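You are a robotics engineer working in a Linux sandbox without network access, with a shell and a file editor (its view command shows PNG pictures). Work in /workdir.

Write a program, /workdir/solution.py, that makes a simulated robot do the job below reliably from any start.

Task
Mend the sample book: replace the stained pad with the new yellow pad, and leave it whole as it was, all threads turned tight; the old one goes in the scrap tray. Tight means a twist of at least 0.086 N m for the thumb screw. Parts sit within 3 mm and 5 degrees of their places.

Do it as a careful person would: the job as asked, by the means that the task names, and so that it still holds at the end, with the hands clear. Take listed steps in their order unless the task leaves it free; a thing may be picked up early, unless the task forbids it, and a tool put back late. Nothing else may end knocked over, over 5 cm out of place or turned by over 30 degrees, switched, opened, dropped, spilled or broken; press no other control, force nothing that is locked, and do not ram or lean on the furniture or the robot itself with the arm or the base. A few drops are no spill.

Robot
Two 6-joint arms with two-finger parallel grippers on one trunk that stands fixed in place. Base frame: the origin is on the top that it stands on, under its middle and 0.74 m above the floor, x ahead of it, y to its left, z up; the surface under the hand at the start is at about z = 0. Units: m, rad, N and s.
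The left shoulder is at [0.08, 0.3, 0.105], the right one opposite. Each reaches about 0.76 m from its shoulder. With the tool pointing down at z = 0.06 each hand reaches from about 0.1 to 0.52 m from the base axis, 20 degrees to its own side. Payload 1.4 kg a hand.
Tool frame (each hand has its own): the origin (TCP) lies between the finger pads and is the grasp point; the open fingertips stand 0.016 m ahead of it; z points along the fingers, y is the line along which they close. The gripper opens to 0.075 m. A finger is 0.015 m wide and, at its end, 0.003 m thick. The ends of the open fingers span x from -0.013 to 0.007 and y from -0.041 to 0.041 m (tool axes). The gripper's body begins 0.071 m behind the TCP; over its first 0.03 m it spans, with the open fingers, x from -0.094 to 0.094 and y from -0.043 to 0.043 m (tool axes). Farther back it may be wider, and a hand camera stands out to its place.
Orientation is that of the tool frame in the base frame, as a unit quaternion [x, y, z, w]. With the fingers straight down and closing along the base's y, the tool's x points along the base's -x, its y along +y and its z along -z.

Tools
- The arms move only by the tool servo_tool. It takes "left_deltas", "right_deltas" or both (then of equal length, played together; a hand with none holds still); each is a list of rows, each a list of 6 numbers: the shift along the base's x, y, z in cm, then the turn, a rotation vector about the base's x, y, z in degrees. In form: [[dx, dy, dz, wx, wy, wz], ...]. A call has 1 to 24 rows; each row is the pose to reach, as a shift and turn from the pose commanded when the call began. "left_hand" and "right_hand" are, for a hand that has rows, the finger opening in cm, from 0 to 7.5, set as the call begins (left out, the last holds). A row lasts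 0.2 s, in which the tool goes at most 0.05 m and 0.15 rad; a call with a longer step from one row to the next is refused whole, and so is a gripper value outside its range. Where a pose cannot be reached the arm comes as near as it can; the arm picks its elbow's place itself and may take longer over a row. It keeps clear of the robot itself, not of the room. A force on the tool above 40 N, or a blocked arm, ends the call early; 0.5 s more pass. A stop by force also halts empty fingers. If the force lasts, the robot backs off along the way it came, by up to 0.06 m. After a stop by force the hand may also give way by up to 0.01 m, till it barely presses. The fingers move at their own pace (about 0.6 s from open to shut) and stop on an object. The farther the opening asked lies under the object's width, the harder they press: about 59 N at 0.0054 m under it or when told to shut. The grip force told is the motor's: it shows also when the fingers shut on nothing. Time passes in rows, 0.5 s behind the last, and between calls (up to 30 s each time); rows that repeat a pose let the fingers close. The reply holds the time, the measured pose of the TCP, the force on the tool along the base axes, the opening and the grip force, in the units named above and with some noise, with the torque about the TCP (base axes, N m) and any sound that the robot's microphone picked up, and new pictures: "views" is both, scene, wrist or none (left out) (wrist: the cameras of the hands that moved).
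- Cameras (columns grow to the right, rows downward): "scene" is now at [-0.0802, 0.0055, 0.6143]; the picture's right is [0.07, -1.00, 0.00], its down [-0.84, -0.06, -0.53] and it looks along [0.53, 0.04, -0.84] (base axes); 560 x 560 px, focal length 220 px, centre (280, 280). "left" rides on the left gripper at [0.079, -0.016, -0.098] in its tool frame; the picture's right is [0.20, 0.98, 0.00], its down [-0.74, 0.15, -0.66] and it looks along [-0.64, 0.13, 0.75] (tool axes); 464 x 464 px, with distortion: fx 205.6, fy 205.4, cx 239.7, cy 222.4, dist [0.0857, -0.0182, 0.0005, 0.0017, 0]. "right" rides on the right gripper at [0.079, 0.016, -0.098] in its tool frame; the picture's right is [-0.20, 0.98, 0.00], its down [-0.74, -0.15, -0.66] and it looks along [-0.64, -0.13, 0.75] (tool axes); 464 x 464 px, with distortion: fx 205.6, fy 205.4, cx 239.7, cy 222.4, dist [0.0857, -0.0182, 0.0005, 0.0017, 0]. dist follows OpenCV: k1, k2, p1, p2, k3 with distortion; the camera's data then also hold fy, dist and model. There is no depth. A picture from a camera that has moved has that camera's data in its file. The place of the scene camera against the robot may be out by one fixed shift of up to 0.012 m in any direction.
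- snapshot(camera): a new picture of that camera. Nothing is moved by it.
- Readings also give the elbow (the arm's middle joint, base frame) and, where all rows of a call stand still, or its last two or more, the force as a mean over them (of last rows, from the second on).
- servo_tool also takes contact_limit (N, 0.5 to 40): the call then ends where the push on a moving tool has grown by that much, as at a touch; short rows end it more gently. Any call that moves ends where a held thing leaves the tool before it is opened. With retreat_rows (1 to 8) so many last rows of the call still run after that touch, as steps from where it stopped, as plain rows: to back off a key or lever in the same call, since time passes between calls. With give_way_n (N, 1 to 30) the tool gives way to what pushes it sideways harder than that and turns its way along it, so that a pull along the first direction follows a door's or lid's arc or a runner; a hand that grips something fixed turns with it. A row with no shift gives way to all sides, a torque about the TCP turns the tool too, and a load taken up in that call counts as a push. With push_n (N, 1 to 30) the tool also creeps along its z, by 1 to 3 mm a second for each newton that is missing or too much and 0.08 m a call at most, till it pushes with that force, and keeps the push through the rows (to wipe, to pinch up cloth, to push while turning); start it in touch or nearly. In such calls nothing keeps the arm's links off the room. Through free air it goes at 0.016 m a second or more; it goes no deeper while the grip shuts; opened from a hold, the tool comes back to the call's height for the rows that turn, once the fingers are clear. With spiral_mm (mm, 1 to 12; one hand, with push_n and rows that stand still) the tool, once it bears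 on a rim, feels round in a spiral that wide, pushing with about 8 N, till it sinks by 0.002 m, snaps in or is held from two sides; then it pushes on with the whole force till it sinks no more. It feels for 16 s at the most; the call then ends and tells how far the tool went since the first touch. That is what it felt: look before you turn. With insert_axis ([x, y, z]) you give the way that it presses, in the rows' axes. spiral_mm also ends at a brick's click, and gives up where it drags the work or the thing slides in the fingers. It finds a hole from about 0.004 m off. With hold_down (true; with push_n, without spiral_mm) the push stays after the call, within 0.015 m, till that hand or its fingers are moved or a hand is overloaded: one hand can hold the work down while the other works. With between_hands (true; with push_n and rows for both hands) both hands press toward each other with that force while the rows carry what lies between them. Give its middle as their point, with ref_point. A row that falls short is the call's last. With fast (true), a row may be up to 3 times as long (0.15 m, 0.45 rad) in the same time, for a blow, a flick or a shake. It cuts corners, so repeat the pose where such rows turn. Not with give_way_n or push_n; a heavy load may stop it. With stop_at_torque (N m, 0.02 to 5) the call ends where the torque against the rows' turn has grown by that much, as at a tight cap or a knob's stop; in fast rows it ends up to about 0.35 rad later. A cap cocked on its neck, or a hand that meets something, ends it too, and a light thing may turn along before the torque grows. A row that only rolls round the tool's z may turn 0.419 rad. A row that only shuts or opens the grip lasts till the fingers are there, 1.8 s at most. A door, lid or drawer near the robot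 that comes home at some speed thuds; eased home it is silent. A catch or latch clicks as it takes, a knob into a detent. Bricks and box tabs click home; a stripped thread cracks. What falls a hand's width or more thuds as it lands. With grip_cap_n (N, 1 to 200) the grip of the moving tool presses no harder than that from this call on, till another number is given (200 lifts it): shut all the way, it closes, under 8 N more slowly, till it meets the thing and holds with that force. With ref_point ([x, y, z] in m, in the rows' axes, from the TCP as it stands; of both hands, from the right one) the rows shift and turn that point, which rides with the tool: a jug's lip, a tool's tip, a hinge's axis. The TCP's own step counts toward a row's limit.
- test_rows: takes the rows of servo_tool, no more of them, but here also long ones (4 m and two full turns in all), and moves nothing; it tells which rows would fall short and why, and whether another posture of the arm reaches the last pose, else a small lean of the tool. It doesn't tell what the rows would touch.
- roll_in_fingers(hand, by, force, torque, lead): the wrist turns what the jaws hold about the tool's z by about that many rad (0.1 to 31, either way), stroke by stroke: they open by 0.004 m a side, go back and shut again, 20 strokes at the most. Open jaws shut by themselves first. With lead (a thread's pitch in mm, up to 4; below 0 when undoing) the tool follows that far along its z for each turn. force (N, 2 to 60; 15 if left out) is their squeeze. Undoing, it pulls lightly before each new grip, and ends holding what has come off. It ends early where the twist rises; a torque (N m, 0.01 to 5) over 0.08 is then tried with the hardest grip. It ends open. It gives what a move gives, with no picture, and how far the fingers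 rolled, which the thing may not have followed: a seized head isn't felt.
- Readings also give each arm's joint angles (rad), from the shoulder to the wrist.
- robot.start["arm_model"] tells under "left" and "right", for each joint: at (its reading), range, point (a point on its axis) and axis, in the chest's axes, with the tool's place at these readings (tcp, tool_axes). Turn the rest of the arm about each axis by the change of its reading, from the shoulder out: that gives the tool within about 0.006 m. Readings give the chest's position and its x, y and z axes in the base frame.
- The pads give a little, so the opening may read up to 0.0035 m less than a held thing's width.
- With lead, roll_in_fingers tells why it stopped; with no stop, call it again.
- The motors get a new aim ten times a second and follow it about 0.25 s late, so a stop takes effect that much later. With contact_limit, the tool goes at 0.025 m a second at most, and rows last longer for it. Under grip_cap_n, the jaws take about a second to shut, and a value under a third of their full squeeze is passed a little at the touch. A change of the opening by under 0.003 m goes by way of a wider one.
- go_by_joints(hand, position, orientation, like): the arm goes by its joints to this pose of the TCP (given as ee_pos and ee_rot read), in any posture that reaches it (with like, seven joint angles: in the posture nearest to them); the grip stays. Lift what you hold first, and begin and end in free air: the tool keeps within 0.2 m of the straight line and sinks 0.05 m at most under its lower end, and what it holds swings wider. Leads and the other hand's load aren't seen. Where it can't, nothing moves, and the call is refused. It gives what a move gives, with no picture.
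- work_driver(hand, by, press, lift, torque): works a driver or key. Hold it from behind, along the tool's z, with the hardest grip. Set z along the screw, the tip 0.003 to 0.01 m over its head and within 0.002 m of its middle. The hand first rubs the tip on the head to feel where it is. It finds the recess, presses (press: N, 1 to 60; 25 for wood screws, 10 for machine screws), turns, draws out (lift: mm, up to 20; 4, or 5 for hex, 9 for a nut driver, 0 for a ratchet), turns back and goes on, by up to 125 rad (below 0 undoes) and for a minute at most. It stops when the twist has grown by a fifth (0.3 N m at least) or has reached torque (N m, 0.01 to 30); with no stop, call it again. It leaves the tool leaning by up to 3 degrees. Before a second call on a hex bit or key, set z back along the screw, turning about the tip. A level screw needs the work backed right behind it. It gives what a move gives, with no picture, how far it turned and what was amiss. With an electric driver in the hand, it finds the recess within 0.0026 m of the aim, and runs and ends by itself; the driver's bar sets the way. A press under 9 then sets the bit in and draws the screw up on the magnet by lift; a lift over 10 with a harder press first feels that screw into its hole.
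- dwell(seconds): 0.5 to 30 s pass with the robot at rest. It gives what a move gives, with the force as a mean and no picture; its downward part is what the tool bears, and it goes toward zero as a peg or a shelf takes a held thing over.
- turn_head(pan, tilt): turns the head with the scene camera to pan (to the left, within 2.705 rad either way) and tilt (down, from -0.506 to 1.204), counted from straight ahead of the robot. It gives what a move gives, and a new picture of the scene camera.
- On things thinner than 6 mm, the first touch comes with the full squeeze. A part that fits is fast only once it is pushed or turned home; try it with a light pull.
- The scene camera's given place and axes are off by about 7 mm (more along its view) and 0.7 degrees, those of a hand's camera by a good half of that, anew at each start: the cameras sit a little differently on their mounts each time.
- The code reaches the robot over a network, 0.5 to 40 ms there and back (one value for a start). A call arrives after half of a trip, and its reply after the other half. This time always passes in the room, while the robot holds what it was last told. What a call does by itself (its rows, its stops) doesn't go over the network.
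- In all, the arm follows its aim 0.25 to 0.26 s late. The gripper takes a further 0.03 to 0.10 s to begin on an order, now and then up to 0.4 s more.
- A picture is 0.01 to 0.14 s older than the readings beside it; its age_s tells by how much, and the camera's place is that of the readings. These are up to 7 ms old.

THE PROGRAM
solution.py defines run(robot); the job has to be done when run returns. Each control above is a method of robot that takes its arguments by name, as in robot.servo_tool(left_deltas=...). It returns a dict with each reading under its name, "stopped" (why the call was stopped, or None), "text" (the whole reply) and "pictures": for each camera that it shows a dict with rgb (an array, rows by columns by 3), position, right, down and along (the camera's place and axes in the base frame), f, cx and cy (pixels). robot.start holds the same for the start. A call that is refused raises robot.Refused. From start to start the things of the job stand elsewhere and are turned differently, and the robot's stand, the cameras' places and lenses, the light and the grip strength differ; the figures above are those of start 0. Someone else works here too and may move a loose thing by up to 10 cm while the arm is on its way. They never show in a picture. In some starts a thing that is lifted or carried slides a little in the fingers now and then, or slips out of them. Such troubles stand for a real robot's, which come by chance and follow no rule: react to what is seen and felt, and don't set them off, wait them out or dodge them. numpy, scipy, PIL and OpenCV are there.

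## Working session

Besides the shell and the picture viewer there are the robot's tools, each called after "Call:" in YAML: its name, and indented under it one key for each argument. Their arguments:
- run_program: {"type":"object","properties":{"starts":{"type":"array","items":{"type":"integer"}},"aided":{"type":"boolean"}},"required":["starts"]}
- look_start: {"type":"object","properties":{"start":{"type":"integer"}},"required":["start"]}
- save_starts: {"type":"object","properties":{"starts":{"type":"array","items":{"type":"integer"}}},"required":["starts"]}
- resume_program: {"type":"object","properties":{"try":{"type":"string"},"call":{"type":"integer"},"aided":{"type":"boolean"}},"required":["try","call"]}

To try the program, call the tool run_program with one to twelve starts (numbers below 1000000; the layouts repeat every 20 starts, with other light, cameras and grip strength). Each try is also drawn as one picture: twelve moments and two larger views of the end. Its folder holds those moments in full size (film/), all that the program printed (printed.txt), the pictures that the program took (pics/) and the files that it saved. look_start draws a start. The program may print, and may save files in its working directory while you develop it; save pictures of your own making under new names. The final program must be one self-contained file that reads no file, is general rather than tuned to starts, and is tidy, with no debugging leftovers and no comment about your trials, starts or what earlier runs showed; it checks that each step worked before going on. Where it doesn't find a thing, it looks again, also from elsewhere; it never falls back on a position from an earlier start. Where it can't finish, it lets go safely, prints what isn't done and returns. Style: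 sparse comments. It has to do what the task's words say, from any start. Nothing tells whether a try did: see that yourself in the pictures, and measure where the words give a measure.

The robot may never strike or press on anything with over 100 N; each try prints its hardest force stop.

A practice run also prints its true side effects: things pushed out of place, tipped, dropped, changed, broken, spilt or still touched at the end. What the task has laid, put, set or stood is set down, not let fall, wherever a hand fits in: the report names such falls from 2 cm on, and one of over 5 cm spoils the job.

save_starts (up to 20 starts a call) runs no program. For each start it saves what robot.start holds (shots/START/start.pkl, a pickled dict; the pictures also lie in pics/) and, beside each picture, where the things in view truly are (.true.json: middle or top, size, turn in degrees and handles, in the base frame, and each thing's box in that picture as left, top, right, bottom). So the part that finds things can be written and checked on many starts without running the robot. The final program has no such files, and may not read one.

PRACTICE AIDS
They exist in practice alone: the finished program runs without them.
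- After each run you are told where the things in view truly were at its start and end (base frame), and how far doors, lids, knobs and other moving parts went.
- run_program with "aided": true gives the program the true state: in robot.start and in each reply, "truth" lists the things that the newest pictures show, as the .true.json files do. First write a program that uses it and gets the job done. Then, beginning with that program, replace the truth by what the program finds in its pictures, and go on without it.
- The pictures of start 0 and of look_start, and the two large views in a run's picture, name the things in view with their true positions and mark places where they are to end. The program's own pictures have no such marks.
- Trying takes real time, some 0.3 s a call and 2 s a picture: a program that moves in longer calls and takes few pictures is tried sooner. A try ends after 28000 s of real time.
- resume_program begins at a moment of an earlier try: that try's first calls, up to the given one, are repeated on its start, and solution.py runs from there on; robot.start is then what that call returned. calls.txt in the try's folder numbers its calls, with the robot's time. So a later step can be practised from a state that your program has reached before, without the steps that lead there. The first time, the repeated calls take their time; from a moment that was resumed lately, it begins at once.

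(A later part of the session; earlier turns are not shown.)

```bash
cd /workdir; sed -n 330,640p src/f_job.py
```

```text
        hands, options = {opening: hand_points(screw.width, opening) for opening in (0.04, 0.034, 0.029)}, []
        for yaw, lean in product(np.arctan2(axis[1], axis[0]) + np.arange(24) * 15 * DEG, range(-32, 39, 4)):
            R = pointing(yaw, lean * DEG)
            _, skew, along = np.abs(axis @ R) * [1, 1, np.sign(-axis @ R[:, 2])]
            for arm, up, opening in product(self.arms, range(7), hands):
                cost = np.arccos(along) / DEG + 3 * up + (0.04 - opening) / MM + 100 * skew + 200 * (skew > 0.3)
                cost += 3 * (arm is not (self.left if middle[1] > 0 else self.right))
                if skew < 0.3 or (lean == 0 and opening > 0.03):
                    options.append((cost, arm, frame(R, middle + UP * up * MM - R @ [-1.5 * MM, 0, 11 * MM]), opening))
        best = cheapest(options, lambda arm, tool, opening: room(tool, hands[opening]).min() > 0.5 * MM
                        and arm.reaches(tool, raised(tool, 25 * MM)))
        if not best:
            self.lose(screw, 'lies where the fingers cannot get at it')
        arm, tool, opening = best
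        offset = tool[:3, 3] - middle

        def grip():
            return frame(tool[:3, :3], carry(screw.pose, screw.middle) + offset)

        self.travel(self.use(arm), raised(tool, 25 * MM), opening=opening)
        self.look(arm, {screw: SHIFTED})
        arm.glide(raised(grip(), 2 * MM), 0.005)
        self.close_on(arm, screw, grip, (0.7, 0.7, 0.8, 2, 2, 3))
        self.look(arm)
        self.hold(arm, screw)
        self.debug(f'picked up, slant {np.arctan2(-arm.grip[0, 2], -arm.grip[2, 2]) / DEG:.0f} skew {arm.grip[1, 2]:.2f}', screw, np.eye(4))
        arm.rise(20 * MM)
        return arm

    def take_out(self, screw):
        """Brings the screw a step nearer to standing in the block, and tells whether it stands there."""
        def parked():
            return not screw.lost and not screw.holder and within(screw.pose, screw.hole, (4, 4, 1, 1, 1, 180))

        self.locate(screw)
        if screw.holder:
            self.park(self.unscrew(screw), True)
        elif not parked():
            self.park(self.pick_up(screw), False)
        return parked()

    def start(self, screw):
        """Takes the screw from the block to its post, and tells whether its thread has taken."""
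        if not self.take_out(screw):
            return False
        arm, low, high = self.arm_for(screw)
        first = self.parking_grip(arm, screw, inv(frame(pointing(0.), UP * HOLD)))
        if first is None:
            raise Trouble(f'the {screw.name} is out of reach')

        def grip():
            return frame(first[:3, :3], screw.pose[:3, 3] - first[:3, 2] * HOLD)

        self.travel(arm, raised(grip(), 12 * MM), opening=0.04)
        self.look(arm, {screw: SHIFTED})
        if screw.seen < 0.3:
            self.lose(screw, 'is not in the block')
        arm.glide(grip(), 0.005)
        self.close_on(arm, screw, grip, (0.6, 0.6, 1, 1.5, 1.5, 4))
        self.look(arm)
        self.debug('gripped', screw, np.eye(4))
        self.hold(arm, screw)
        seat = screw.on_post(THREAD, high + heading(frame(pointing(0.)) @ arm.grip))
        depth = (POST_TOP + SHANK) * MM - seat[2, 3]
        self.convey(arm, raised(self.book.pose @ seat, 10 * MM))
        self.save('over' + screw.name[0])
        for _ in range(4):
            left = self.offer(arm, lambda: self.book.pose @ seat, depth, (0.3, 0.3, 1.5, 1.5, 1.5, 5), screw.offers % 12)
            screw.offers += 1
            self.swing(arm, raised(arm.tool, -6 * MM), carry(screw.pose, -UP * SHANK * MM), -FIRST_TURN, 0, 0.22)
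            self.look(arm)
            self.debug('turned', screw, self.book.pose @ seat)
            if self.is_fast(arm, screw, screw.on_post(THREAD - FIRST_TURN / (2 * np.pi))):
                return True
            # a touch above the post's rim shows that the screw has slid down in the fingers
            arm.grip = inv(arm.tool) @ raised(screw.pose, -max(left - depth, 0))
        self.park(arm, True)
        return False

    def screw_in(self, screw):
        """Runs the screw down in long strokes, then in short ones until the wrist feels it tight."""
        screw.started = screw.started and screw.holder or self.start(screw)
        if not screw.started:
            return False
        self.save('in' + screw.name[0])
        arm, low, high = self.arm_for(screw)
        free, twists = 2 * np.pi * screw.turns - 40 * DEG, [0.08]
        count = int(np.ceil(free / (high - low)))
        for _ in range(count):
            self.regrip(arm, screw, high)
            self.turn(arm, screw, high, -free / count)
            twists.append(arm.twist)
            self.debug(f'twist {arm.twist}', screw, self.book.pose)
        yaw, felt = low, 0
        for stroke in range(60):
            if yaw - LAST_TURNS < low:
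                yaw, self.squeeze = high, SQUEEZE * (1 if stroke < 30 else 1.5)
                self.regrip(arm, screw, yaw)
            self.turn(arm, screw, yaw, -LAST_TURNS)
            yaw -= LAST_TURNS
            felt = felt + 1 if arm.twist > np.median(twists) + TIGHT else 0
            self.debug(f'short twist {arm.twist}', screw, self.book.pose)
            if felt == 2:
                break
        self.let_go(arm)
        self.squeeze = SQUEEZE
        arm.rise(15 * MM)
        self.seat(screw, screw.on_post(0))
        self.look(arm, {screw: SUNK})
        self.debug('tight', screw, self.book.pose)
        proud = screw.pose[2, 3] - COVER_TOP * MM
        if felt < 2 or proud > 2.8 * MM:
            screw.started = False
            self.seat(screw, screw.on_post(proud / PITCH))
            raise Trouble(f'the {screw.name} did not turn down tight')
        return True


class Job(Screwing):
    """The pads and the cover, and the job as a whole."""

    def __init__(self, robot):
        super().__init__(robot)
        self.squeeze = SQUEEZE

    def free_rests(self, thing):
        """The rests on which nothing else lies, the nearest to the near corner first."""
        room = relief(self.known(thing))
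        rests = [at(x, y, REST_TOP) for x, y in RESTS[1:] + RESTS[:1]]
        return [rest for rest in rests if room(rest, grid(40, 92, 3)).min() > -MM]

    def plan_grip(self, thing, goals):
        """An arm, one of the goals, a grip and an opening with which the thing can be taken there."""
        room, options = relief(self.known(thing)), []
        hands = {opening: hand_points(thing.width, opening)
                 for opening in (0.075, thing.width + 10 * MM, thing.width + 6 * MM)}
        parting = hand_points(thing.width, thing.width + 8 * MM)
        lows = np.array((-3, -1, 0.7) if thing is self.cover else (3, 4.5)) * MM
        for arm, side, lean, along in product(self.arms, (-1, 1), range(0, 28, 3), (0, -12, 12, -24, 24, -40, 40)):
            for (k, goal), (i, low), (j, opening) in product(*map(enumerate, (goals, lows, hands))):
                cost = 60 * k + 40 * (arm is (self.left if thing is self.old else self.right)) + (side == arm.side)
                cost += lean + abs(along) + 8 * i + 6 * j
                options.append((cost, arm, goal, flat_grip(side, lean * DEG, low, along * MM), opening))

        def works(arm, goal, grip, opening):
            return (room(thing.pose @ grip, hands[opening]).min() > 0.5 * MM and room(goal @ grip, parting).min() > 0
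                    and arm.reaches(*(raised(pose, height) @ grip for pose in (thing.pose, goal)
                                      for height in (0, CARRY + 3 * MM - pose[2, 3]))))

        return cheapest(options, works) or self.lose(thing, 'lies where the fingers cannot get at it')

    def pick(self, thing, goals):
        """Grips a pad or the cover and carries it over one of the goals; returns the arm and that goal."""
        arm, goal, grip, opening = self.plan_grip(thing, goals)
        loose = None if thing.holder else {thing: SHIFTED}
        self.travel(self.use(arm), thing.pose @ raised(grip, 22 * MM), opening=opening)
        self.look(arm, loose)
        self.debug(f'found {thing.seen:.2f}', thing, np.eye(4))
        if thing.seen < 0.3:
            self.lose(thing, 'is not in its place')
        arm.glide(thing.pose @ grip, 0.006)
        self.close_on(arm, thing, lambda: thing.pose @ grip, (0.7, 1.5, 0.9, 1.5, 1, 0.7), loose)
        self.look(arm, loose)
        self.hold(arm, thing)
        self.bring(arm, goal)
        return arm, goal

    def bring(self, arm, goal):
        """Lifts the held pad or cover and carries it, level, over goal."""
        thing = arm.held
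        arm.rise(CARRY - carry(thing.pose, thing.skin)[:, 2].min(), 0.003)
        self.jostled = True
        self.look(arm)
        self.debug('lifted', thing, np.eye(4))
        arm.glide(raised(goal, CARRY - goal[2, 3]) @ inv(arm.grip), 0.02)

    def put_down(self, arm, goal):
        thing = arm.held
        self.look(arm)
        arm.glide(raised(goal, 8 * MM) @ inv(arm.grip), 0.006)
        self.look(arm)
        arm.trim(raised(goal, 6 * MM), (1.5, 1.5, 3, 1, 1, 1), arm.grip)
        arm.glide(raised(goal, -2.5 * MM) @ inv(arm.grip), 0.002)
        self.look(arm)
        self.debug('down', thing, goal)
        self.let_go(arm, 10 * MM)
        arm.rise(25 * MM)
        self.look(arm, {thing: ASKEW})
        self.debug(f'set {thing.seen:.2f}', thing, goal)
        if thing.seen < 0.3 or not within(thing.pose, goal, (10, 10, 3.5, 3, 6, 8)):
            self.lose(thing, 'does not lie where it was put')
        thing.pose = at(*thing.pose[:2, 3] / MM, goal[2, 3] / MM, heading(thing.pose))

    def take_off_cover(self):
        self.locate(self.cover)
        self.put_down(*self.pick(self.cover, self.free_rests(self.cover)))
        return True

    def scrap(self):
        """Lays the stained pad in the tray."""
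        def in_tray():
            return within(inv(self.tray.pose) @ self.old.pose, at(0, 0, TRAY_FLOOR - BOARD_TOP), (18, 16, 3, 3, 6, 15))

        if self.tray.lost:
            for arm in self.arms:
                self.withdraw(arm)
            self.find_tray()
        self.locate(self.old)
        if not in_tray():
            arm, _ = self.pick(self.old, [raised(self.tray.pose, (TRAY_FLOOR - BOARD_TOP) * MM)])
            self.look(arm, {self.tray: SHIFTED})
            self.debug(f'tray {self.tray.seen:.2f}', self.tray, np.eye(4))
            if self.tray.seen < 0.3:
                self.lose(self.tray, 'is not in its place')
            self.put_down(arm, raised(self.tray.pose, (TRAY_FLOOR - BOARD_TOP) * MM))
        return in_tray()

    def stack(self, thing):
        """Threads the new pad or the cover on the posts."""
        self.locate(thing)
        if thing.holder:
            return True

        def goal():
            return self.book.pose @ thing.seat

        if thing is self.new:
            self.travel(self.use(self.left), raised(self.book.pose @ flat_grip(-1, 0, 0), CLEAR - TIP), opening=0.075)
            self.look(self.left, {self.book: JOSTLED})
            self.look(self.left)
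        arm, _ = self.pick(thing, [goal()])
        self.save('over' + thing.name[0])
        depth = POST_TOP * MM - thing.seat[2, 3]
        if all(self.offer(arm, goal, depth, FINE, k) > min(depth / 2, 2.5 * MM) for k in range(14)):
            raise Trouble(f'the {thing.name} would not go on the posts')
        self.let_go(arm, 12 * MM)
        self.seat(thing, thing.seat)
        arm.rise(20 * MM)
        self.look(arm, {thing: ASKEW})
        self.debug(f'stacked {thing.seen:.2f}', thing, goal())
        if thing.seen < 0.3 or not within(thing.pose, goal(), (3, 3, 2.8, 2.6, 3.2, 2.5)):
            self.lose(thing, 'does not sit on the posts')
        return True

    def free_hand(self, arm):
        """Puts away what a hand still holds after a trouble."""
        thing = arm.held
        if thing in self.screws:
            if within(thing.pose, self.book.pose @ thing.on_post(THREAD), (3, 3, 5, 15, 15, 180)):
                arm.press(thing.pose[2, 3] - thing.on_post(THREAD)[2, 3] + 2 * MM)
                self.let_go(arm)
                thing.lost = True
            else:
                self.lay_down(arm)
        elif thing:
            rests = [rest for rest in self.free_rests(thing) if arm.reaches(rest @ inv(arm.grip))]
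            if not rests:
                raise Trouble(f'there is no free rest for the {thing.name}')
            rest = min(rests, key=lambda rest: np.linalg.norm(rest[:3, 3] - thing.pose[:3, 3]))
            self.bring(arm, rest)
            self.put_down(arm, rest)
        elif arm.squeeze > 8 and arm.opening > 3 * MM:
            self.let_go(arm, 10 * MM)

    def achieve(self, step, *arguments):
        """Repeats a step until it tells that it is done."""
        for _ in range(10):
            try:
                for arm in self.arms:
                    self.free_hand(arm)
                if step(*arguments):
                    return True
            except Trouble as trouble:
                print(f'Trouble: {trouble}.')
        return False

    def lower_and_open(self, arm):
        if arm.held:
            arm.press(relief(self.known(arm.held))(arm.held.pose, arm.held.skin).min())
            self.let_go(arm, 10 * MM)

    def finish(self):
        for arm, action in product(self.arms, (self.free_hand, self.lower_and_open, self.withdraw)):
            try:
                action(arm)
            except Trouble as trouble:
                print(f'Trouble: {trouble}.')

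    def steps(self):
        return [('find the work board', self.find_board),
                *((f'calibrate the {arm.name} arm', self.begin, arm) for arm in (self.right, self.left)),
                *((f'take out the {screw.name}', self.take_out, screw) for screw in self.screws),
                ('take off the cover', self.take_off_cover),
                ('put the stained pad in the scrap tray', self.scrap),
                ('put on the new pad', self.stack, self.new),
                ('put on the cover', self.stack, self.cover),
                *((f'turn the {screw.name} tight', self.screw_in, screw) for screw in self.screws)]


def run(robot):
    job = Job(robot)
    steps = job.steps()
    while steps and job.achieve(*steps[0][1:]):
        steps.pop(0)
    job.finish()
    print('Not done: ' + '; '.join(step[0] for step in steps) + '.' if steps else 'The sample book is mended.')
```

```bash
cd /workdir; cat dev.py flow.py stub.py off.py; cat tmp/hs.py tmp/s.py tmp/v.py; ls runs; df -h . | tail -1
```

```text
"""development wrapper: logs calls, fits and checkpoints"""
import sys, os, pickle, time
sys.path.insert(0, '/workdir'); sys.path.insert(0, '/workdir/src')
from util import *
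class Rec:
    def __init__(s, robot):
        s._r = robot; s.start = robot.start; s.Refused = robot.Refused; s.n = 0; s.truth = robot.start.get('truth'); s.t = 0
        s.log = []; s.looks = []
    def __getattr__(s, name):
        if name.startswith('_'): raise AttributeError(name)
        def f(**kw):
            r = getattr(s._r, name)(**kw); s.n += 1; s.t = r.get('time_s', s.t)
            if r.get('truth'): s.truth = r['truth']
            s.log.append((s.n, name, kw, {k: v for k, v in r.items() if k != 'pictures'}))
            return r
        return f
def note(*a):
    with open('notes.txt', 'a') as f: print(*a, file=f)
def extra(r):
    return [l for l in r['text'].split('\n') if not any(l.startswith(p) for p in ('time_s', 'left_', 'right_', 'chest', 'head pan'))]
def mixin(Base):
    class Dev(Base):
        def look(self, arm, *a, **kw):
            before = arm.tool; pre = [(b.pose, b.holder and b.holder.name) for b in self.bodies]; cam, G = arm.camera(); cc = G @ arm.cov @ G.T
            v = super().look(arm, *a, **kw); R = self.robot
            R.looks.append(dict(n=R.n, arm=arm.name, png=cv2.imencode('.png', v.rgb.astype(np.uint8))[1], f=v.f, centre=v.centre, dist=v.dist, cam0=cam, cov=cc, cam=v.pose, mount=arm.mount, finger_mount=arm.finger_mount, slack=arm.slack, error=arm.error, merits=v.merits,
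                                tool=arm.tool, opening=arm.opening, held=arm.held and arm.held.name, pre=pre, post=[(b.name, b.pose, b.cov, b.shown, b.seen) for b in self.bodies],
                                truth=[self.true(b) for b in self.bodies] if self.origin is not None else None))
            os.makedirs('fit', exist_ok=True)
            cv2.imwrite(f'fit/{R.n:04d}.jpg', draw(v)[:680, :, ::-1], [1, 90])
            w = [b for b in self.bodies if (b.cov is not None or b in (self.board, self.book)) and not b.lost]
            note(R.n, 'look', arm.name[0], (arm.tool[:3, 3] * 1000).round(1), 'jump', (gap(arm.tool, before) * U).round(1), 'book', (gap(self.book.pose, np.eye(4)) * U)[[0, 1, 2, 5]].round(1), 'w%d' % np.argmax(v.merits), ' '.join('%s:%d/%.2f' % (b.name[:4], b.shown, b.seen) for b in w if b.shown))
            return v
        def true(self, body):
            """true pose numbers in the board frame"""
            T = self.robot.truth or []
            name = {'new pad': 'yellow pad', 'cover': 'titled cover', 'book': 'back cover', 'work board': 'grey work board'}.get(body.name, 'thumb screw' if 'screw' in body.name else body.name)
            c = [t for t in T if t['name'] == name and 'centre' in t]
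            if not c: return None
            t = min(c, key=lambda t: np.linalg.norm(np.array(t['centre']) - self.origin - body.pose[:3, 3]))
            return ((np.array(t['centre']) - self.origin) * 1000).round().astype(int).tolist(), t['yaw'] + 90, t['tilt']
        def tell(self, body):
            mid = body.pose @ [0, 0, .0025 if 'screw' in body.name else body.middle[2], 1]
            note(self.robot.n, body.name, 'est', mid[:3] * 1000, (Rotation.from_matrix(body.pose[:3, :3]).as_rotvec() * U[3:]).round(1), 'true', self.true(body))
        def hunted(self, clues, thing, pose, evidence):
            from off import wire
            if pose is None: return note(self.robot.n, 'HUNT', thing.name, 'nothing')
            keep = thing.pose; thing.pose = pose; scr = 'screw' in thing.name
            mid = (pose @ [0, 0, .0025 if scr else thing.middle[2], 1])[:3] * 1000
            note(self.robot.n, 'HUNT', thing.name, mid, 'tilt %.0f head %.0f' % (np.degrees(np.arccos(pose[2, 2].clip(-1, 1))), np.degrees(np.arctan2(pose[1, 2], pose[0, 2]) if scr else np.arctan2(pose[1, 0], pose[0, 0]))), 'ev %.0f/%d' % (np.sum(evidence), np.count_nonzero(evidence)), 'true', self.true(thing))
            ims = [wire(c.view, [thing], mid, *((30, 6) if scr else (180, 1))) for c in clues]; thing.pose = keep
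            cv2.imwrite(f'hunt{self.robot.n:04d}.jpg', np.hstack(ims)[..., ::-1])
        def achieve(self, step, *a):
            import builtins
            def f(*b):
                try: return step(*b)
                except Exception as e: note(self.robot.n, 'TROUBLE', repr(e)[:200]); raise
            return super().achieve(f, *a)
        def debug(self, tag, thing, goal):
            note(self.robot.n, tag, gap(thing.pose, goal) * U, 'true', self.true(thing))
        def save(self, tag):
            R = self.robot; self.ncalls = R.n; self.robot = None; shots = [a.shots for a in self.arms]
            for a in self.arms: a.shots = []
            cls = self.__class__; self.__class__ = Base
            pickle.dump(self, open(f'state_{tag}.pkl', 'wb'))
            self.__class__ = cls; self.robot = R
            for a, s in zip(self.arms, shots): a.shots = s
            note(R.n, 'CHECKPOINT', tag, 't=%.0f' % R.t)
    return Dev
from scipy.spatial.transform import Rotation
from a_geometry import gap
def begin(Base, robot, state=None):
    R = Rec(robot); Dev = mixin(Base)
    if state:
        w = pickle.load(open(state, 'rb')); w.__class__ = Dev; w.robot = R; R.n = getattr(w, 'ncalls', 190)
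    else:
        pickle.dump(R.start, open('start.pkl', 'wb')); w = Dev(R)
        w.origin = np.array([t for t in R.truth if t['name'] == 'back cover'][0]['centre']) * [1, 1, 0] if R.truth else None
    return w
def end(w):
    pickle.dump(w.robot.log, open('log.pkl', 'wb'))
    for k in range(0, len(w.robot.looks), 80): pickle.dump(w.robot.looks[k:k + 80], open('looks%02d.pkl' % (k // 80), 'wb'))
def guarded(w, f):
    import traceback; t0 = time.time()
    try: f()
    except Exception as e: note(traceback.format_exc()); print('FAILED', repr(e)[:150])
    note('real', round(time.time() - t0), 'sim', w.robot.t); end(w)
def resume(Base, robot, *specs):
    """specs: (run, start, tag); takes the one whose time matches"""
    import re
    def t(s): return [float(l.split('t=')[1]) for l in open(rundir(*s[:2]) + '/notes.txt') if f'CHECKPOINT {s[2]} ' in l][-1]
    s = min(specs, key=lambda s: abs(t(s) - robot.start['time_s']))
    w = begin(Base, robot, rundir(*s[:2]) + f'/state_{s[2]}.pkl'); note('resumed', s)
    return w, s[2]
from dev import *
from f_job import *
TAGS = ['board', 'begunr', 'begun', 'parkedl', 'parkedr', 'cover', 'old', 'stacked', 'covered', 'tightl', 'tightr']
def flow(w, first=None, last=None):
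    steps = list(zip(TAGS, w.steps()))
    for n, st in steps[TAGS.index(first) + 1 if first else 0:TAGS.index(last) + 1 if last else None]:
        if not w.achieve(*st[1:]): print('NOT DONE', st[0]); break
        w.save(n)
    if not last: w.finish(); note(w.robot.n, 'finished')
import sys; sys.path.insert(0, '/workdir')
from flow import *
def run(robot):
    w = begin(Job, robot)
    guarded(w, lambda: flow(w))
"""offline tools on recorded looks"""
import sys; sys.path.insert(0,'/workdir')
from util import *
from f_job import *
def looks(run,start): return [L for f in sorted(glob.glob(rundir(run,start)+'/looks*.pkl')) for L in pickle.load(open(f,'rb'))]
def mkview(L,key='cam'):
    T=L[key]
    v=View(dict(rgb=cv2.imdecode(L['png'],1),f=L['f'][0],fy=L['f'][1],cx=L['centre'][0]+.5,cy=L['centre'][1]+.5,dist=L['dist'],right=T[:3,0],down=T[:3,1],along=T[:3,2],position=T[:3,3]))
    return v
def scene(L):
    bs=[make_board(),make_book(),make_pad('stained pad',np.eye(4)),make_pad('new pad',np.eye(4)),make_cover(np.eye(4)),make_tray(np.eye(4)),*map(Screw,('left thumb screw','right thumb screw'),POSTS,PARKING)]
    for b,p in zip(bs,L['post']): b.pose=p[1]; b.cov=p[2]
    return bs
def wire(v,bodies,X,half,z,col=(0,255,255)):
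    c=v.pixel(np.array(X)*MM); x0,y0=(c-half).astype(int)
    im=cv2.warpAffine(v.rgb,np.array([[1/z,0,x0+.5/z-.5],[0,1/z,y0+.5/z-.5]]),(2*half*z,2*half*z),flags=cv2.INTER_CUBIC|cv2.WARP_INVERSE_MAP).clip(0,255).astype(np.uint8)
    for b in bodies:
        eye=carry(inv(b.pose),v.pose[:3,3])
        for s in b.solids:
            front=(s.planes[:,:3]@eye+s.planes[:,3]>0)[s.sides].any(1)
            for e in s.ends[front]:
                n=int(np.linalg.norm(e[1]-e[0])/.0015)+2
                if n>200: continue
                P=v.pixel(carry(b.pose,np.linspace(e[0],e[1],n)))
                for p in ((P-[x0,y0]+.5)*z-.5):
                    if 0<=p[0]<im.shape[1] and 0<=p[1]<im.shape[0]: cv2.circle(im,tuple(np.round(p*16).astype(int)),12,col,-1,cv2.LINE_AA,4)
    return im
import sys; sys.path.insert(0,'/workdir')
from off import *
import os
def shift(v,bodies,screw,tool,part):
    keep=screw.pose; axis=tool[:3,0]; tot=0; n=0
    for reach in (5,3,2):
        E=outline(v,bodies,[screw],1.)
        out=(E['X']-carry(screw.pose,screw.middle))@axis
        E=pick(E,part(out))
        if len(E['X'])<3: screw.pose=keep; return np.nan,0
        r,w=seek(v,E,reach); g=slopes(v,E,np.zeros(3))[:,:3]@axis
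        n=(w>0).sum()
        if n<3: screw.pose=keep; return np.nan,0
        d=np.median((r/g)[w>0]); tot+=d; screw.pose=frame(p=axis*d)@screw.pose
    screw.pose=keep
    return tot,n
rows=[]
for run,start in [(17,s) for s in (0,1,2,3,4,5,6,7,10,11,15)]+[(21,9),(21,15)]+[(22,s) for s in (1,5,9,15)]:
    for L in looks(run,start):
        if not (L['held'] and 'screw' in L['held']): continue
        v=mkview(L); bs=scene(L); i=[b.name for b in bs].index(L['held']); s=bs[i]; t=L['truth'][i]; tb=L['truth'][0]
        if not t or not tb or t[2]>6 or np.linalg.norm(L['tool'][:2,3])>.075: continue
        tool=v.pose@inv(L['mount']); hand=make_hand(tool,L['opening'],1.2)
        true=np.array(t[0])-(np.array(tb[0])-[25,0,12]); e=carry(s.pose,UP*2.5*MM)*1000-true
        ray=carry(s.pose,s.middle)-v.pose[:3,3]; k=-(ray@tool[:3,0])/ray[2]
        a=shift(v,bs+[hand],s,tool,lambda o:o<-7*MM); b=shift(v,bs+[hand],s,tool,lambda o:o>7*MM)
        rows.append((run,start,L['n'],i,L['arm']=='left',e@tool[:3,0],e@tool[:3,1],e[2],k,a[0]*1000,a[1],b[0]*1000,b[1],s.pose[2,3]*1000))
R=np.array(rows,float); np.save('tmp/hs.npy',R)
import sys,re,glob
run=int(sys.argv[1])
for d in sorted(glob.glob(f'/workdir/runs/{run:03d}_*'),key=lambda s:int(s.split('start')[-1])):
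    row=[]; na=0; last=0
    for l in open(d+'/notes.txt'):
        if ' above ' in l: na+=1
        m=re.match(r'(\d+) CHECKPOINT (\w+)',l)
        if m:
            row.append(f'{m[2]}:{int(m[1])-last}'+(f'/{na}' if na else '')); na=0; last=int(m[1])
    print(d.split('start')[-1].rjust(3),' '.join(row), f'+{na}' if na else '')
import sys; sys.path.insert(0,'/workdir')
from off import *
ims=[]; cache={}
for a in sys.argv[1:]:
    run,start,n=map(int,a.split(':'))
    if (run,start) not in cache: cache[run,start]=looks(run,start)
    L=min(cache[run,start],key=lambda L:abs(L['n']-n)); v=mkview(L); bs=scene(L)
    X=L['tool'][:3,3]*1000-[0,0,18]
    b=[b for b in bs if b.name==L['held']] or [min(bs[6:],key=lambda b:np.linalg.norm(b.pose[:3,3]*1000-X))]
    v.rgb=255*(v.rgb/255)**0.7
    ims.append(wire(v,b,X,36,5)); print(L['n'],L['held'],(inv(L['tool'])@b[0].pose)[:3,3]*1000,L['truth'][bs.index(b[0])],b[0].pose[:3,3]*1000,L['truth'][0])
mont(ims,4)
002_start1
003_start1
004_start1
005_start0
005_start3
005_start5
006_start2
007_start2
008_start1
009_start1
010_start1
011_start1
012_start1
013_start1
014_start1
015_start1
015_start7
016_start1
016_start7
017_start0
017_start1
017_start10
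017_start11
017_start13
017_start15
017_start2
017_start3
017_start4
017_start5
017_start6
017_start7
018_start1
019_start6
020_start1
021_start1
021_start12
021_start13
021_start15
021_start3
021_start4
021_start5
021_start7
021_start8
021_start9
022_start1
022_start15
022_start5
022_start9
/dev/vda        252G  3.6G   78G   5% /
```

```bash
cd /workdir; python tmp/s.py 22; python tmp/s.py 21; python tmp/s.py 17; for s in 1 5 9 15; do tail -1 runs/022_start$s/notes.txt; done; for d in runs/017_*; do tail -1 $d/notes.txt; done; grep -n -E "TROUBLE|HUNT|CHECK" runs/022_start9/notes.txt
```

```text
  1 board:0 begunr:7 begun:9 parkedl:89/1 parkedr:119/1 cover:36 old:30 overn:20 stacked:25/1 overc:17 covered:138/7 overl:22 inl:22/1 tightl:75 overr:27 inr:25/1 tightr:102 
  5 board:0 begunr:8 begun:9 parkedl:90/1 parkedr:95/1 cover:31 old:262 overn:20 stacked:27/1 overc:22 covered:30/1 overl:22 inl:25/1 tightl:70 overr:18 overr:146/5 inr:27/1 tightr:81 
  9 board:0 begunr:7 begun:9 parkedl:121/1 parkedr:100/1 cover:60 old:66 overn:68 stacked:12 overc:24 covered:137/7 overl:260/1 overl:126/5 inl:61/3 tightl:75 overr:30 inr:26/1 overr:300/2 inr:23/1 
 15 board:0 begunr:7 begun:8 parkedl:102/1 parkedr:98/1 cover:32 old:40 overn:20 stacked:46/1 overc:15 overc:541/14 covered:16/1 overl:33 overl:130/5 overl:224/5 overl:142/5 overl:142/5 overl:176/5 inl:48/2 tightl:76 overr:28 inr:147/2 tightr:78 
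  1 begun:16 outl:69 parkedl:17/1 outr:82 parkedr:41/1 cover:35 old:31 overn:20 stacked:44/1 overc:23 covered:185/10 overl:20 +14
  3 begun:15 outl:74 parkedl:23/1 outr:87 parkedr:24/1 cover:26 old:32 overn:21 stacked:20/1 overc:20 covered:27/2 overl:19 inl:25/1 tightl:97 overr:27 inr:31/1 tightr:89 done:3 
  4 begun:16 outl:87 parkedl:21/1 outr:77 parkedr:17/1 cover:29 old:31 overn:21 stacked:31/2 overc:16 covered:20/1 overl:27 inl:74/3 tightl:67 overr:32 inr:21/1 tightr:78 done:4 
  5 begun:17 outl:69 
  7 begun:17 outl:76 parkedl:46/1 outr:78 parkedr:15/1 cover:28 old:50 overn:21 stacked:47/1 overc:17 covered:17/1 overl:41 inl:15/1 tightl:71 overr:20 inr:82/2 
  8 begun:16 outl:114 parkedl:19/1 outr:70 parkedr:22/1 cover:34 old:33 overn:19 stacked:45/1 overc:24 covered:121/7 overl:27 +14
  9 begun:16 outl:77 parkedl:25/1 outr:85 parkedr:26/1 cover:30 old:40 
 12 begun:16 outl:108 parkedl:18/1 outr:91 parkedr:15/1 cover:42 old:36 overn:25 stacked:50/1 overc:15 covered:15/1 overl:27 +14
 13 begun:15 outl:89 parkedl:30/1 outr:97 parkedr:31/1 cover:35 old:38 overn:21 stacked:15/1 overc:13 covered:18/1 overl:47 inl:21/1 tightl:82 overr:36 inr:20/1 tightr:71 done:3 
 15 begun:15 outl:77 parkedl:22/1 outr:132 parkedr:24/1 cover:33 old:36 
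  0 begun:16 outl:90 parkedl:27/1 outr:84 parkedr:28/1 cover:33 
  1 begun:16 outl:69 parkedl:22/1 outr:129 parkedr:31/1 cover:37 old:33 overn:16 stacked:26/1 overc:18 covered:43/1 overl:41 inl:101/9 
  2 begun:16 outl:74 parkedl:36/2 outr:108 parkedr:27/1 cover:27 old:32 overn:17 stacked:37/1 overc:16 covered:131/7 overl:34 inl:14/3 
  3 begun:15 outl:83 parkedl:31/1 outr:135 parkedr:27/1 cover:34 old:33 overn:16 stacked:43/1 overc:15 covered:14/1 overl:25 inl:8/1 
  4 begun:16 outl:74 parkedl:24/1 outr:73 parkedr:20/1 cover:29 old:32 overn:17 stacked:19/1 overc:17 covered:15/1 overl:25 inl:10/1 
  5 begun:17 outl:75 parkedl:17/1 outr:79 parkedr:26/1 cover:32 old:43 overn:16 stacked:13/1 overc:16 covered:12/1 overl:32 inl:17/1 
  6 begun:16 outl:111 parkedl:23/1 outr:73 parkedr:25/1 cover:31 old:32 overn:22 stacked:139/7 overc:17 covered:86/7 overl:26 inl:6/1 
  7 begun:17 outl:75 parkedl:35/1 outr:74 parkedr:32/1 cover:36 old:44 overn:16 stacked:53/4 overc:17 covered:18/1 overl:26 inl:15/1 
 10 begun:15 outl:74 parkedl:27/1 outr:110 parkedr:26/1 cover:29 old:34 overn:15 stacked:39/1 overc:15 covered:33/3 overl:29 inl:8/1 
 11 begun:17 outl:81 parkedl:28/1 outr:74 parkedr:22/1 cover:33 old:34 overn:17 stacked:12/1 
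 13 begun:15 outl:88 parkedl:31/1 outr:104 parkedr:25/1 cover:35 old:36 overn:16 stacked:12/1 overc:17 covered:14/1 overl:28 +12
 15 begun:15 outl:78 parkedl:23/1 outr:83 parkedr:21/1 cover:31 old:37 overn:15 stacked:62/1 overc:15 covered:18/1 
real 1356 sim 1201.2
real 1800 sim 1643.4
real 2784 sim 2676.7
real 3306 sim 3026.4
real 511 sim 496.5
real 824 sim 855.2
real 697 sim 736.6
real 549 sim 581.5
real 1291 sim 1034.5
real 692 sim 675.0
real 871 sim 848.2
real 738 sim 750.9
real 620 sim 645.2
real 641 sim 664.8
real 884 sim 887.8
real 747 sim 748.1
1:0 CHECKPOINT board t=0
6:7 CHECKPOINT begunr t=13
11:16 CHECKPOINT begun t=30
39:137 CHECKPOINT parkedl t=227
65:237 CHECKPOINT parkedr t=414
73:255 TROUBLE Trouble('the cover slipped out of the fingers')
77:264 HUNT cover [13.83 87.25 41.78] tilt 20 head -6 ev 30930/35791 true ([14, 87, 42], -6.0, 19)
91:297 CHECKPOINT cover t=510
99:317 TROUBLE Trouble('the stained pad slipped out of the fingers')
103:324 HUNT stained pad [ -47.51 -172.52   31.87] tilt 8 head -5 ev 21916/44827 true ([-48, -172, 32], -5.0, 8)
107:331 HUNT stained pad [ -47.41 -172.08   31.87] tilt 8 head -4 ev 18663/37255 true ([-48, -172, 32], -5.0, 8)
123:363 CHECKPOINT old t=621
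133:388 TROUBLE Trouble('the new pad slipped out of the fingers')
137:395 HUNT new pad [-43.21 165.83  23.64] tilt 2 head 1 ev 42163/44518 true ([-44, 166, 24], 0.0, 2)
141:402 HUNT new pad [-42.96 166.22  23.64] tilt 2 head 0 ev 34520/36399 true ([-44, 166, 24], 0.0, 2)
151:431 CHECKPOINT overn t=737
153:434 TROUBLE Trouble('the new pad slipped out of the fingers')
157:443 HUNT new pad [-1.32 -1.25 38.5 ] tilt 0 head -0 ev 40994/43955 true ([-1, -1, 39], 0.0, 0)
158:443 CHECKPOINT stacked t=755
166:467 CHECKPOINT overc t=798
219:604 CHECKPOINT covered t=941
226:629 TROUBLE Trouble('the left thumb screw slipped out of the fingers')
230:637 HUNT left thumb screw [73.36 39.54 22.81] tilt 90 head -14 ev 1226/1571 true ([72, 39, 23], 163.0, 90)
242:685 HUNT left thumb screw [ 69.65 128.9   24.24] tilt 170 head -2 ev 1177/1827 true ([69, 132, 20], 76.0, 49)
252:721 HUNT left thumb screw [ 55.09 107.39  24.42] tilt 169 head 37 ev 1279/1987 true ([55, 112, 20], 204.0, 48)
262:756 HUNT left thumb screw [ 60.36 121.02  22.81] tilt 90 head 97 ev 919/1716 true ([60, 121, 23], 98.0, 90)
272:792 HUNT left thumb screw [ 68.06 132.69  20.03] tilt 52 head 63 ev 1238/1704 true ([68, 132, 20], -6.0, 48)
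291:864 CHECKPOINT overl t=1381
349:990 CHECKPOINT overl t=1599
383:1051 CHECKPOINT inl t=1708
415:1126 CHECKPOINT tightl t=1846
421:1156 CHECKPOINT overr t=1892
434:1182 CHECKPOINT inr t=1922
440:1201 TROUBLE Trouble('the right thumb screw is not between the fingers as it should be')
444:1214 HUNT right thumb screw [ 19.71 -57.59  59.15] tilt 170 head 58 ev 2021/2573 true ([17, -57, 54], 72.0, 45)
454:1260 HUNT right thumb screw [  72.02 -131.42   22.81] tilt 90 head -91 ev 1081/1653 true ([72, -133, 23], 86.0, 90)
464:1293 HUNT right thumb screw [  70.74 -129.33   20.03] tilt 52 head -66 ev 1436/1885 true ([70, -130, 20], 106.0, 48)
476:1389 TROUBLE Trouble('the right thumb screw could not be brought over its place')
481:1406 HUNT right thumb screw [  66.92 -130.01   20.03] tilt 52 head -64 ev 1466/1906 true ([67, -130, 20], 109.0, 49)
484:1414 TROUBLE Trouble('the right arm was stopped: stopped in row 2 (right hand): the force on the tool passed its limit at 40 N (the readings are from after the stop); the commanded pose is now the measured one')
487:1421 TROUBLE Trouble('the right arm was stopped: stopped in row 2 (right hand): the force on the tool passed its limit at 40 N (the readings are from after the stop); the commanded pose is now the measured one')
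506:1482 CHECKPOINT overr t=2421
518:1505 CHECKPOINT inr t=2448
520:1509 TROUBLE Trouble('the right thumb screw is not between the fingers as it should be')
524:1523 HUNT right thumb screw [  7.29 -50.11  60.34] tilt 162 head -3 ev 2392/2648 true ([11, -53, 53], -5.0, 41)
534:1558 HUNT right thumb screw [-68.87 -58.46  22.81] tilt 90 head 141 ev 1397/1703 true ([-69, -59, 23], -36.0, 90)
544:1590 HUNT right thumb screw [-72.46 -49.55  25.18] tilt 163 head 78 ev 1386/1875 true ([-71, -52, 20], 13.0, 49)
```

```bash
cd /workdir; cat util.py; cat tmp/hs2.py; cat tmp/e.py; cat tmp/ev.py
```

```text
import pickle, cv2, numpy as np, glob, sys
sys.path.insert(0,'/workdir/src')
np.set_printoptions(precision=2,suppress=True,linewidth=170)
U=np.repeat([1000,180/np.pi],3)
def rundir(run,start='*'): return glob.glob(f'/workdir/runs/{run:03d}_*start{start}')[0]
def load(run,start='*'): return pickle.load(open(rundir(run,start)+'/log.pkl','rb'))
def mont(ims, n, path='/workdir/tmp/a.png', s=1.0):
    ims=[cv2.resize(i,None,fx=s,fy=s,interpolation=cv2.INTER_CUBIC if s>1 else cv2.INTER_AREA) if s!=1 else i for i in ims]
    h=max(i.shape[0] for i in ims); w=max(i.shape[1] for i in ims)
    ims=[np.pad(i,((0,h-i.shape[0]),(0,w-i.shape[1]),(0,0))) for i in ims]
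    while len(ims)%n: ims.append(np.zeros_like(ims[0]))
    cv2.imwrite(path,np.vstack([np.hstack(ims[i:i+n]) for i in range(0,len(ims),n)])[...,::-1])
def draw(view, z=2):
    E=view.edges
    im = cv2.resize(view.rgb.astype(np.uint8), None, fx=z, fy=z, interpolation=cv2.INTER_CUBIC)
    for uv, f in zip(view.pixel(E['X']), E['found']):
        cv2.circle(im, tuple(np.round(((uv + .5) * z - .5) * 16).astype(int)), 12, (0, 255, 0) if f else (255, 0, 255), -1, cv2.LINE_AA, 4)
    return im
import numpy as np
np.set_printoptions(precision=2,suppress=True,linewidth=170)
R=np.load('tmp/hs.npy'); print('k',R[:,8].mean())
print('run start screw left | n ex ey ez | far: err sd n | near: err sd n   (err includes the height term)')
for key in sorted({tuple(r[[0,1,3,4]]) for r in R}):
    r=R[(R[:,[0,1,3,4]]==key).all(1)]; r=r[r[:,2]>300]
    if not len(r): continue
    base=r[:,5]+r[:,8]*r[:,7]
    f=base+r[:,9]; nr=base+r[:,11]
    print(*map(int,key),'|',len(r),r[:,5:8].mean(0),'img %.1f| %.2f %.2f %d| %.2f %.2f %d'%(base.mean(),np.nanmedian(f),np.nanstd(f),r[:,10].mean(),np.nanmedian(nr),np.nanstd(nr),r[:,12].mean()))
import sys; sys.path.insert(0,'/workdir')
from off import *
import collections
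run=int(sys.argv[1]); H=dict(zip(range(8),[0,0,4.5,4.5,2,0,2.5,2.5])); C=collections.defaultdict(list)
for d in sorted(glob.glob(f'/workdir/runs/{run:03d}_*'),key=lambda s:int(s.split('start')[-1])):
    st=int(d.split('start')[-1]); LK=looks(run,st); prev=None; per=collections.defaultdict(list)
    for L in LK[8:]:
        names=[p[0] for p in L['post']]; tb=L['truth'][0]
        if not tb: continue
        off=np.array(tb[0])-[25,0,12]
        near=np.linalg.norm(L['tool'][:2,3])<.07
        if L['truth'][1] and near: per['book '+L['arm'][0]+' '+(L['held'] or '-')[-5:]].append(L['post'][1][1][:3,3]*1000-(np.array(L['truth'][1][0])-off)*[1,1,0])
        if L['held']:
            i=names.index(L['held']); t=L['truth'][i]
            if not t: continue
            true=np.array(t[0])-off; e=(L['post'][i][1]@[0,0,H[i]*MM,1])[:3]*1000-true
            per[L['held'][-5:]+' '+L['arm'][0]+(' book' if near else ' away')].append(e)
            rel=(inv(L['tool'])@np.r_[true*MM,1])[:3]*1000
            if prev and prev[0]==L['held'] and np.linalg.norm(rel-prev[1])>2.2: print(st,L['n'],'slide',L['held'],(rel-prev[1]).round(1),'tilt',t[2],'est err',e.round(1),'seen %.2f'%L['post'][i][4])
            prev=(L['held'],rel)
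        else: prev=None
    for k,v in per.items(): C[k].append(np.mean(v,0))
for k in sorted(C): v=np.array(C[k]); print(k.ljust(16),len(v),'mean',np.median(v,0),'sd',v.std(0))
import sys; sys.path.insert(0,'/workdir')
from off import *
import time
ims=[]
for a in sys.argv[1:]:
    run,start,tag,i=a.split(':'); run,start,i=int(run),int(start),int(i)
    LK=looks(run,start)
    ns=[] if tag.isdigit() else [int(l.split()[0]) for l in open(rundir(run,start)+"/notes.txt") if l[0].isdigit() and " "+tag[:-1]+" " in l]
    n=ns[int(tag[-1])] if ns else int(tag); L=[L for L in LK if L['n']<=n][-1]; v=mkview(L); bs=scene(L)
    hand=make_hand(v.pose@inv(L['mount']),L['opening'],1.2); t=time.time()
    th=bs[i]; others=[b for b in bs if b is not th]
    c=Clue(v,others+[hand],th); t1=time.time()
    att=[rot(UP*a*DEG)@rot([0,b*DEG,0]) for a in range(0,360,20) for b in (51,51,90,180)] if i>5 else [rot(UP*a*DEG) for a in range(-90,90,10)]
    room=relief(others); t2=time.time(); P=hunt([c],th,room,att,0 if i==5 else 0.2 if i<5 else 0.5,[],np.random.default_rng(0)); t3=time.time()
    print(a,'%.1f %.1f %.1f'%(t1-t,t2-t1,t3-t2),gap(P,th.pose)*U,'settled',gap(settle(th,P,room),th.pose)*U,'mean %.2f n %d'%(c.evidence(P).mean(),len(c.evidence(P))))
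    p=c.proof; im=np.stack([(-p).clip(0,1)*120,p.clip(0,1)*255,(p==0)*90],-1).astype(np.uint8)
    ims+=[wire(v,[th],(v.pose[:3,3]+v.pose[:3,2]*.2)*1000,232,1),im]
mont(ims,6,s=0.55)
```

```bash
cd /workdir; grep -h -E " lifted [0-9-]" runs/02[12]_*/notes.txt | awk '{print $3,$5,$(NF-2),$NF}' | sort -n | tr '\n' ';'; echo; sed -n 421,444p runs/022_start9/notes.txt | cut -c1-200; sed -n 506,522p runs/022_start9/notes.txt | cut -c1-200
```

```text
-0.0 -0.1 54], 0);0.1 -2.2 58], 10);0.1 6.1 62], 13);0.2 -0.3 57], 2);0.2 -2.9 58], 10);0.2 3.4 58], 2);0.3 0.7 54], 0);0.3 5.9 62], 13);0.4 -0.4 54], 1);0.5 0.8 54], 0);0.5 2.8 61], 12);0.6 -0.4 54], 0);0.8 -0.3 57], 1);0.9 0.9 54], 0);1.7 -0.9 63], 12);1.8 -1.1 58], 17);2.0 0.1 58], 1);2.0 0.2 58], 1);2.3 -1.1 59], 2);2.4 -0.7 59], 2);2.4 0.2 59], 1);2.4 2.1 56], 1);2.5 -1.6 61], 12);2.6 -0.8 58], 10);2.6 -1.0 59], 2);2.7 -1.3 57], 6);2.8 -0.6 57], 10);2.8 -1.0 58], 13);2.8 -1.1 59], 2);2.8 -1.2 57], 6);2.8 -1.2 59], 2);2.8 -1.3 58], 13);2.8 -1.4 60], 18);2.9 -0.4 59], 2);2.9 -0.5 59], 2);2.9 -0.9 56], 10);2.9 -1.3 57], 7);2.9 0.2 59], 1);3.0 -0.4 57], 1);3.0 -0.6 57], 11);3.0 -1.0 59], 2);3.1 -1.1 60], 16);3.1 0.2 59], 1);3.2 -0.4 57], 1);3.2 -0.9 58], 11);3.2 -1.2 58], 13);3.3 -0.1 60], 2);3.3 -1.0 57], 12);3.3 0.1 59], 1);3.4 -1.2 58], 7);3.5 -0.4 57], 1);3.5 -0.8 58], 11);3.5 -0.8 60], 2);3.5 -0.9 58], 11);3.5 0.3 60], 3);3.6 -0.7 58], 12);3.6 -0.8 58], 11);3.6 -0.9 59], 13);3.6 -1.0 59], 13);3.6 -1.1 58], 6);3.7 -0.1 57], 1);3.7 -0.3 57], 1);3.7 -0.3 57], 1);3.7 -0.5 57], 1);3.7 -0.5 57], 1);3.7 -1.1 58], 12);3.7 -1.2 57], 1);3.8 -0.2 58], 1);3.8 -0.7 58], 13);3.8 0.3 60], 2);3.9 -0.1 57], 1);3.9 -1.0 58], 7);3.9 -1.0 60], 13);4.0 -1.4 63], 17);4.1 -0.0 58], 1);4.1 -2.3 61], 19);4.1 0.1 60], 1);4.1 0.1 60], 3);4.2 -0.1 58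], 1);4.2 -1.2 58], 7);4.3 -0.1 64], 13);4.3 -1.0 59], 13);4.3 -1.6 61], 23);4.4 -0.8 59], 12);4.4 -0.9 58], 11);4.4 -1.6 58], 1);4.5 -0.2 58], 1);4.5 -0.5 58], 1);4.6 -0.5 58], 1);4.6 -0.6 61], 2);4.6 0.5 58], 1);4.7 -0.0 61], 2);4.7 -0.0 61], 2);4.7 -0.4 61], 2);4.8 -0.2 61], 1);4.8 -1.3 61], 2);4.9 -1.1 59], 7);4.9 -1.4 62], 21);5.0 -0.0 61], 2);5.0 -1.0 61], 2);5.0 0.0 58], 1);5.1 -0.3 59], 1);5.1 -0.4 59], 1);5.4 -0.1 62], 1);5.4 -0.2 59], 1);5.4 -0.5 65], 13);5.4 -0.8 59], 11);5.5 -1.1 60], 7);5.5 0.4 61], 3);5.8 -0.2 62], 3);5.8 0.3 62], 2);5.8 0.4 60], 2);5.9 -0.2 59], 1);6.0 -1.2 60], 9);6.3 -0.6 63], 13);6.3 -0.9 59], 11);6.5 -0.5 63], 13);6.5 0.1 63], 2);6.6 -0.2 63], 3);7.0 0.4 63], 3);7.6 -0.2 61], 2);
1156 CHECKPOINT overr t=1892
1160 look l [ 17.2 -54.1  77.1] jump [ 0.2  0.7 -1.2  0.1  0.1 -0. ] book [-0.8  0.2  0.  -0.6] w1 work:361/0.77 book:68/0.41 cove:129/0.84 scra:40/0.28
1165 look l [ 13.5 -55.7  81.2] jump [-0.1  0.3  0.4 -0.   0.   0. ] book [-0.8  0.1  0.  -0.6] w0 work:366/0.79 book:66/0.27 cove:112/0.85 scra:49/0.32
1169 look l [ 13.3 -56.   80.1] jump [-0.1 -0.1 -0.4  0.   0.1 -0. ] book [-0.8  0.1  0.  -0.5] w0 work:367/0.78 book:66/0.23 cove:111/0.86 scra:50/0.00
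1171 look l [ 13.6 -56.2  80.2] jump [ 0.  -0.1  0.  -0.  -0.   0. ] book [-0.7  0.2  0.  -0.5] w0 work:366/0.80 book:65/0.31 cove:109/0.84 scra:51/0.24
1171 above [ 0.37 -0.57  7.84 -0.16 -0.09  0.21] true ([14, -56, 62], 140.0, 0)
1172 pressed [-0.27  0.02  1.6   0.49  0.63  0.2 ] true ([13, -56, 56], 140.0, 1)
1173 look l [ 13.2 -56.2  74.6] jump [ 0.  -0.3  0.7 -0.1 -0.1 -0. ] book [-0.8  0.7  0.  -0.4] w0 work:353/0.80 book:72/0.68 cove:108/0.84 scra:51/0.00
1173 down [-0.23 -0.82  2.33  0.38  0.54  0.11] true ([13, -56, 56], 140.0, 1)
1175 look l [ 12.9 -55.1  74.8] jump [-0.   0.5  0.5  0.1 -0.  -0.1] book [-0.7  0.5 -0.  -0.5] w1 work:274/0.91 book:183/0.21 stai:119/0.28 cove:224/0.88 scra:126/0.10 left:37/0.30
1175 turned [  0.08  -1.02   2.54   1.07  -0.73 -98.9 ] true ([14, -56, 56], 42.0, 1)
1179 look l [ 11.1 -53.7  75.7] jump [-0.1 -0.5 -0.8  0.   0.  -0.1] book [-0.5  0.1 -0.3 -0.5] w0 work:274/0.92 book:174/0.43 stai:120/0.28 cove:204/0.84 scra:131/0.18 left:43/0.30
1179 lifted 0.8 follows -0.3 [  12.75  -54.59   54.56    1.17    0.07 -120.14] true ([12, -54, 57], 41.0, 1)
1182 CHECKPOINT inr t=1922
1184 look l [ 10.8 -53.8  69.8] jump [ 0.1  0.1 -0.   0.   0.   0.1] book [-0.7  0.6 -0.  -0.5] w0 work:330/0.76 book:75/0.72 new :1/0.00 cove:103/0.82 scra:47/0.40 righ:37/0.00
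1187 twist 0.03 [ 14.56 -55.12  50.65   0.     0.     0.  ] true ([18, -53, 53], 219.0, 29)
1190 look l [ 11.3 -55.3  70.1] jump [-0.   0.1  0.1 -0.   0.1  0.1] book [-0.7  0.5 -0.  -0.4] w1 work:323/0.80 book:77/0.64 cove:101/0.82 scra:52/0.30 righ:36/0.08
1194 twist 0.03 [ 14.66 -55.09  50.29   0.     0.     0.  ] true ([11, -59, 53], 43.0, 36)
1197 look l [ 12.5 -59.   72.7] jump [-0.2 -0.5  0.2 -0.2  0.1 -0.1] book [-0.7  0.7 -0.  -0.3] w0 work:320/0.79 book:72/0.65 new :1/0.00 cove:97/0.84 scra:61/0.00 righ:36/0.00
1201 TROUBLE Trouble('the right thumb screw is not between the fingers as it should be')
1210 look r [ 22.1 -57.7  95.8] jump [ 0.9 -0.4 -0.3  0.1  0.1 -0.2] book [-1.2  0.8 -0.  -0.2] w1 work:287/0.62 book:66/0.80 stai:46/0.35 cove:168/0.84 scra:73/0.23 left:21/0.62
1212 look r [ 16.  -52.3  93.8] jump [-0.9  0.1 -0.6 -0.3  0.2  0.2] book [-1.3  0.7 -0.  -0.1] w0 work:433/0.73 book:62/0.00 cove:115/0.67 scra:46/0.21
1214 look r [ 14.  -53.7  88.2] jump [-0.2  0.5 -0.  -0.   0.  -0. ] book [-1.3  0.6 -0.  -0.1] w0 work:283/0.76 book:94/0.51 stai:102/0.61 cove:217/0.66 scra:130/0.17 left:56/0.27
1214 HUNT right thumb screw [ 19.71 -57.59  59.15] tilt 170 head 58 ev 2021/2573 true ([17, -57, 54], 72.0, 45)
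1482 CHECKPOINT overr t=2421
1486 look l [ 13.8 -55.2  76.4] jump [ 0.3  0.6 -1.2  0.   0.2  0.1] book [-0.8 -0.4 -0.   0.1] w1 work:358/0.75 book:73/0.42 cove:112/0.82 scra:49/0.00
1491 look l [ 14.3 -56.9  81.4] jump [ 0.2  0.2  1.2 -0.1 -0.  -0. ] book [-0.9 -0.4 -0.   0.1] w0 work:369/0.75 book:70/0.47 cove:109/0.83 scra:53/0.08
1494 look l [ 13.6 -57.3  78.3] jump [-0.1 -0.2 -0.3  0.   0.  -0. ] book [-1.  -0.4 -0.   0.1] w0 work:362/0.80 book:71/0.32 cove:110/0.86 scra:55/0.07
1494 above [ 0.07 -0.67  6.59  0.35  0.49 -0.57] true ([13, -57, 60], 120.0, 0)
1495 pressed [-0.47 -0.46  1.98  0.75  1.01 -0.54] true ([13, -57, 56], 120.0, 1)
1496 look l [ 13.2 -57.3  74.4] jump [ 0.  -0.   0.6 -0.1 -0.1 -0. ] book [-1.1 -0.1 -0.   0.1] w0 work:360/0.81 book:74/0.66 cove:109/0.86 scra:56/0.00
1496 down [-0.28 -0.75  2.62  0.7   0.93 -0.51] true ([13, -57, 56], 120.0, 1)
1498 look l [ 11.8 -55.2  74.7] jump [-0.6  0.3  0.7  0.1 -0.  -0.1] book [-1.  -0.3 -0.   0. ] w0 work:266/0.91 book:174/0.48 stai:120/0.28 cove:213/0.78 scra:133/0.18 left:42/0.12
1498 turned [  -0.54   -0.73    2.95    1.96   -0.76 -100.17] true ([13, -56, 57], 21.0, 2)
1502 look l [ 11.8 -55.8  74.9] jump [-0.1 -0.5 -1.4  0.1 -0.1  0. ] book [-1.  -0.8 -0.4 -0.2] w2 work:266/0.91 book:158/0.44 stai:120/0.27 cove:201/0.85 scra:134/0.15 left:41/0.24
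1502 lifted 0.2 follows -0.3 [  14.49  -56.37   54.4     2.37   -0.66 -120.95] true ([13, -57, 57], 21.0, 2)
1505 CHECKPOINT inr t=2448
1507 look l [ 11.7 -56.   69.7] jump [ 0.2 -0.1  0.3  0.   0.1  0. ] book [-1.1 -0.2 -0.  -0. ] w0 work:334/0.75 book:76/0.64 new :1/0.00 cove:105/0.84 scra:52/0.22 righ:36/0.00
1509 TROUBLE Trouble('the right thumb screw is not between the fingers as it should be')
1519 look r [ 16.1 -57.7  95.1] jump [-0.1  0.2  0.3  0.  -0.1 -0.1] book [-0.3 -0.4 -0.   0. ] w0 work:303/0.78 book:62/0.84 stai:43/0.58 cove:185/0.88 scra:76/0.15 left:20/0.30
1521 look r [  9.5 -54.6  93.3] jump [-0.7  0.2 -0.4 -0.2  0.   0.2] book [-0.2 -0.5 -0.   0. ] w0 work:420/0.77 book:66/0.00 stai:10/0.80 cove:87/0.68 scra:62/0.12
```

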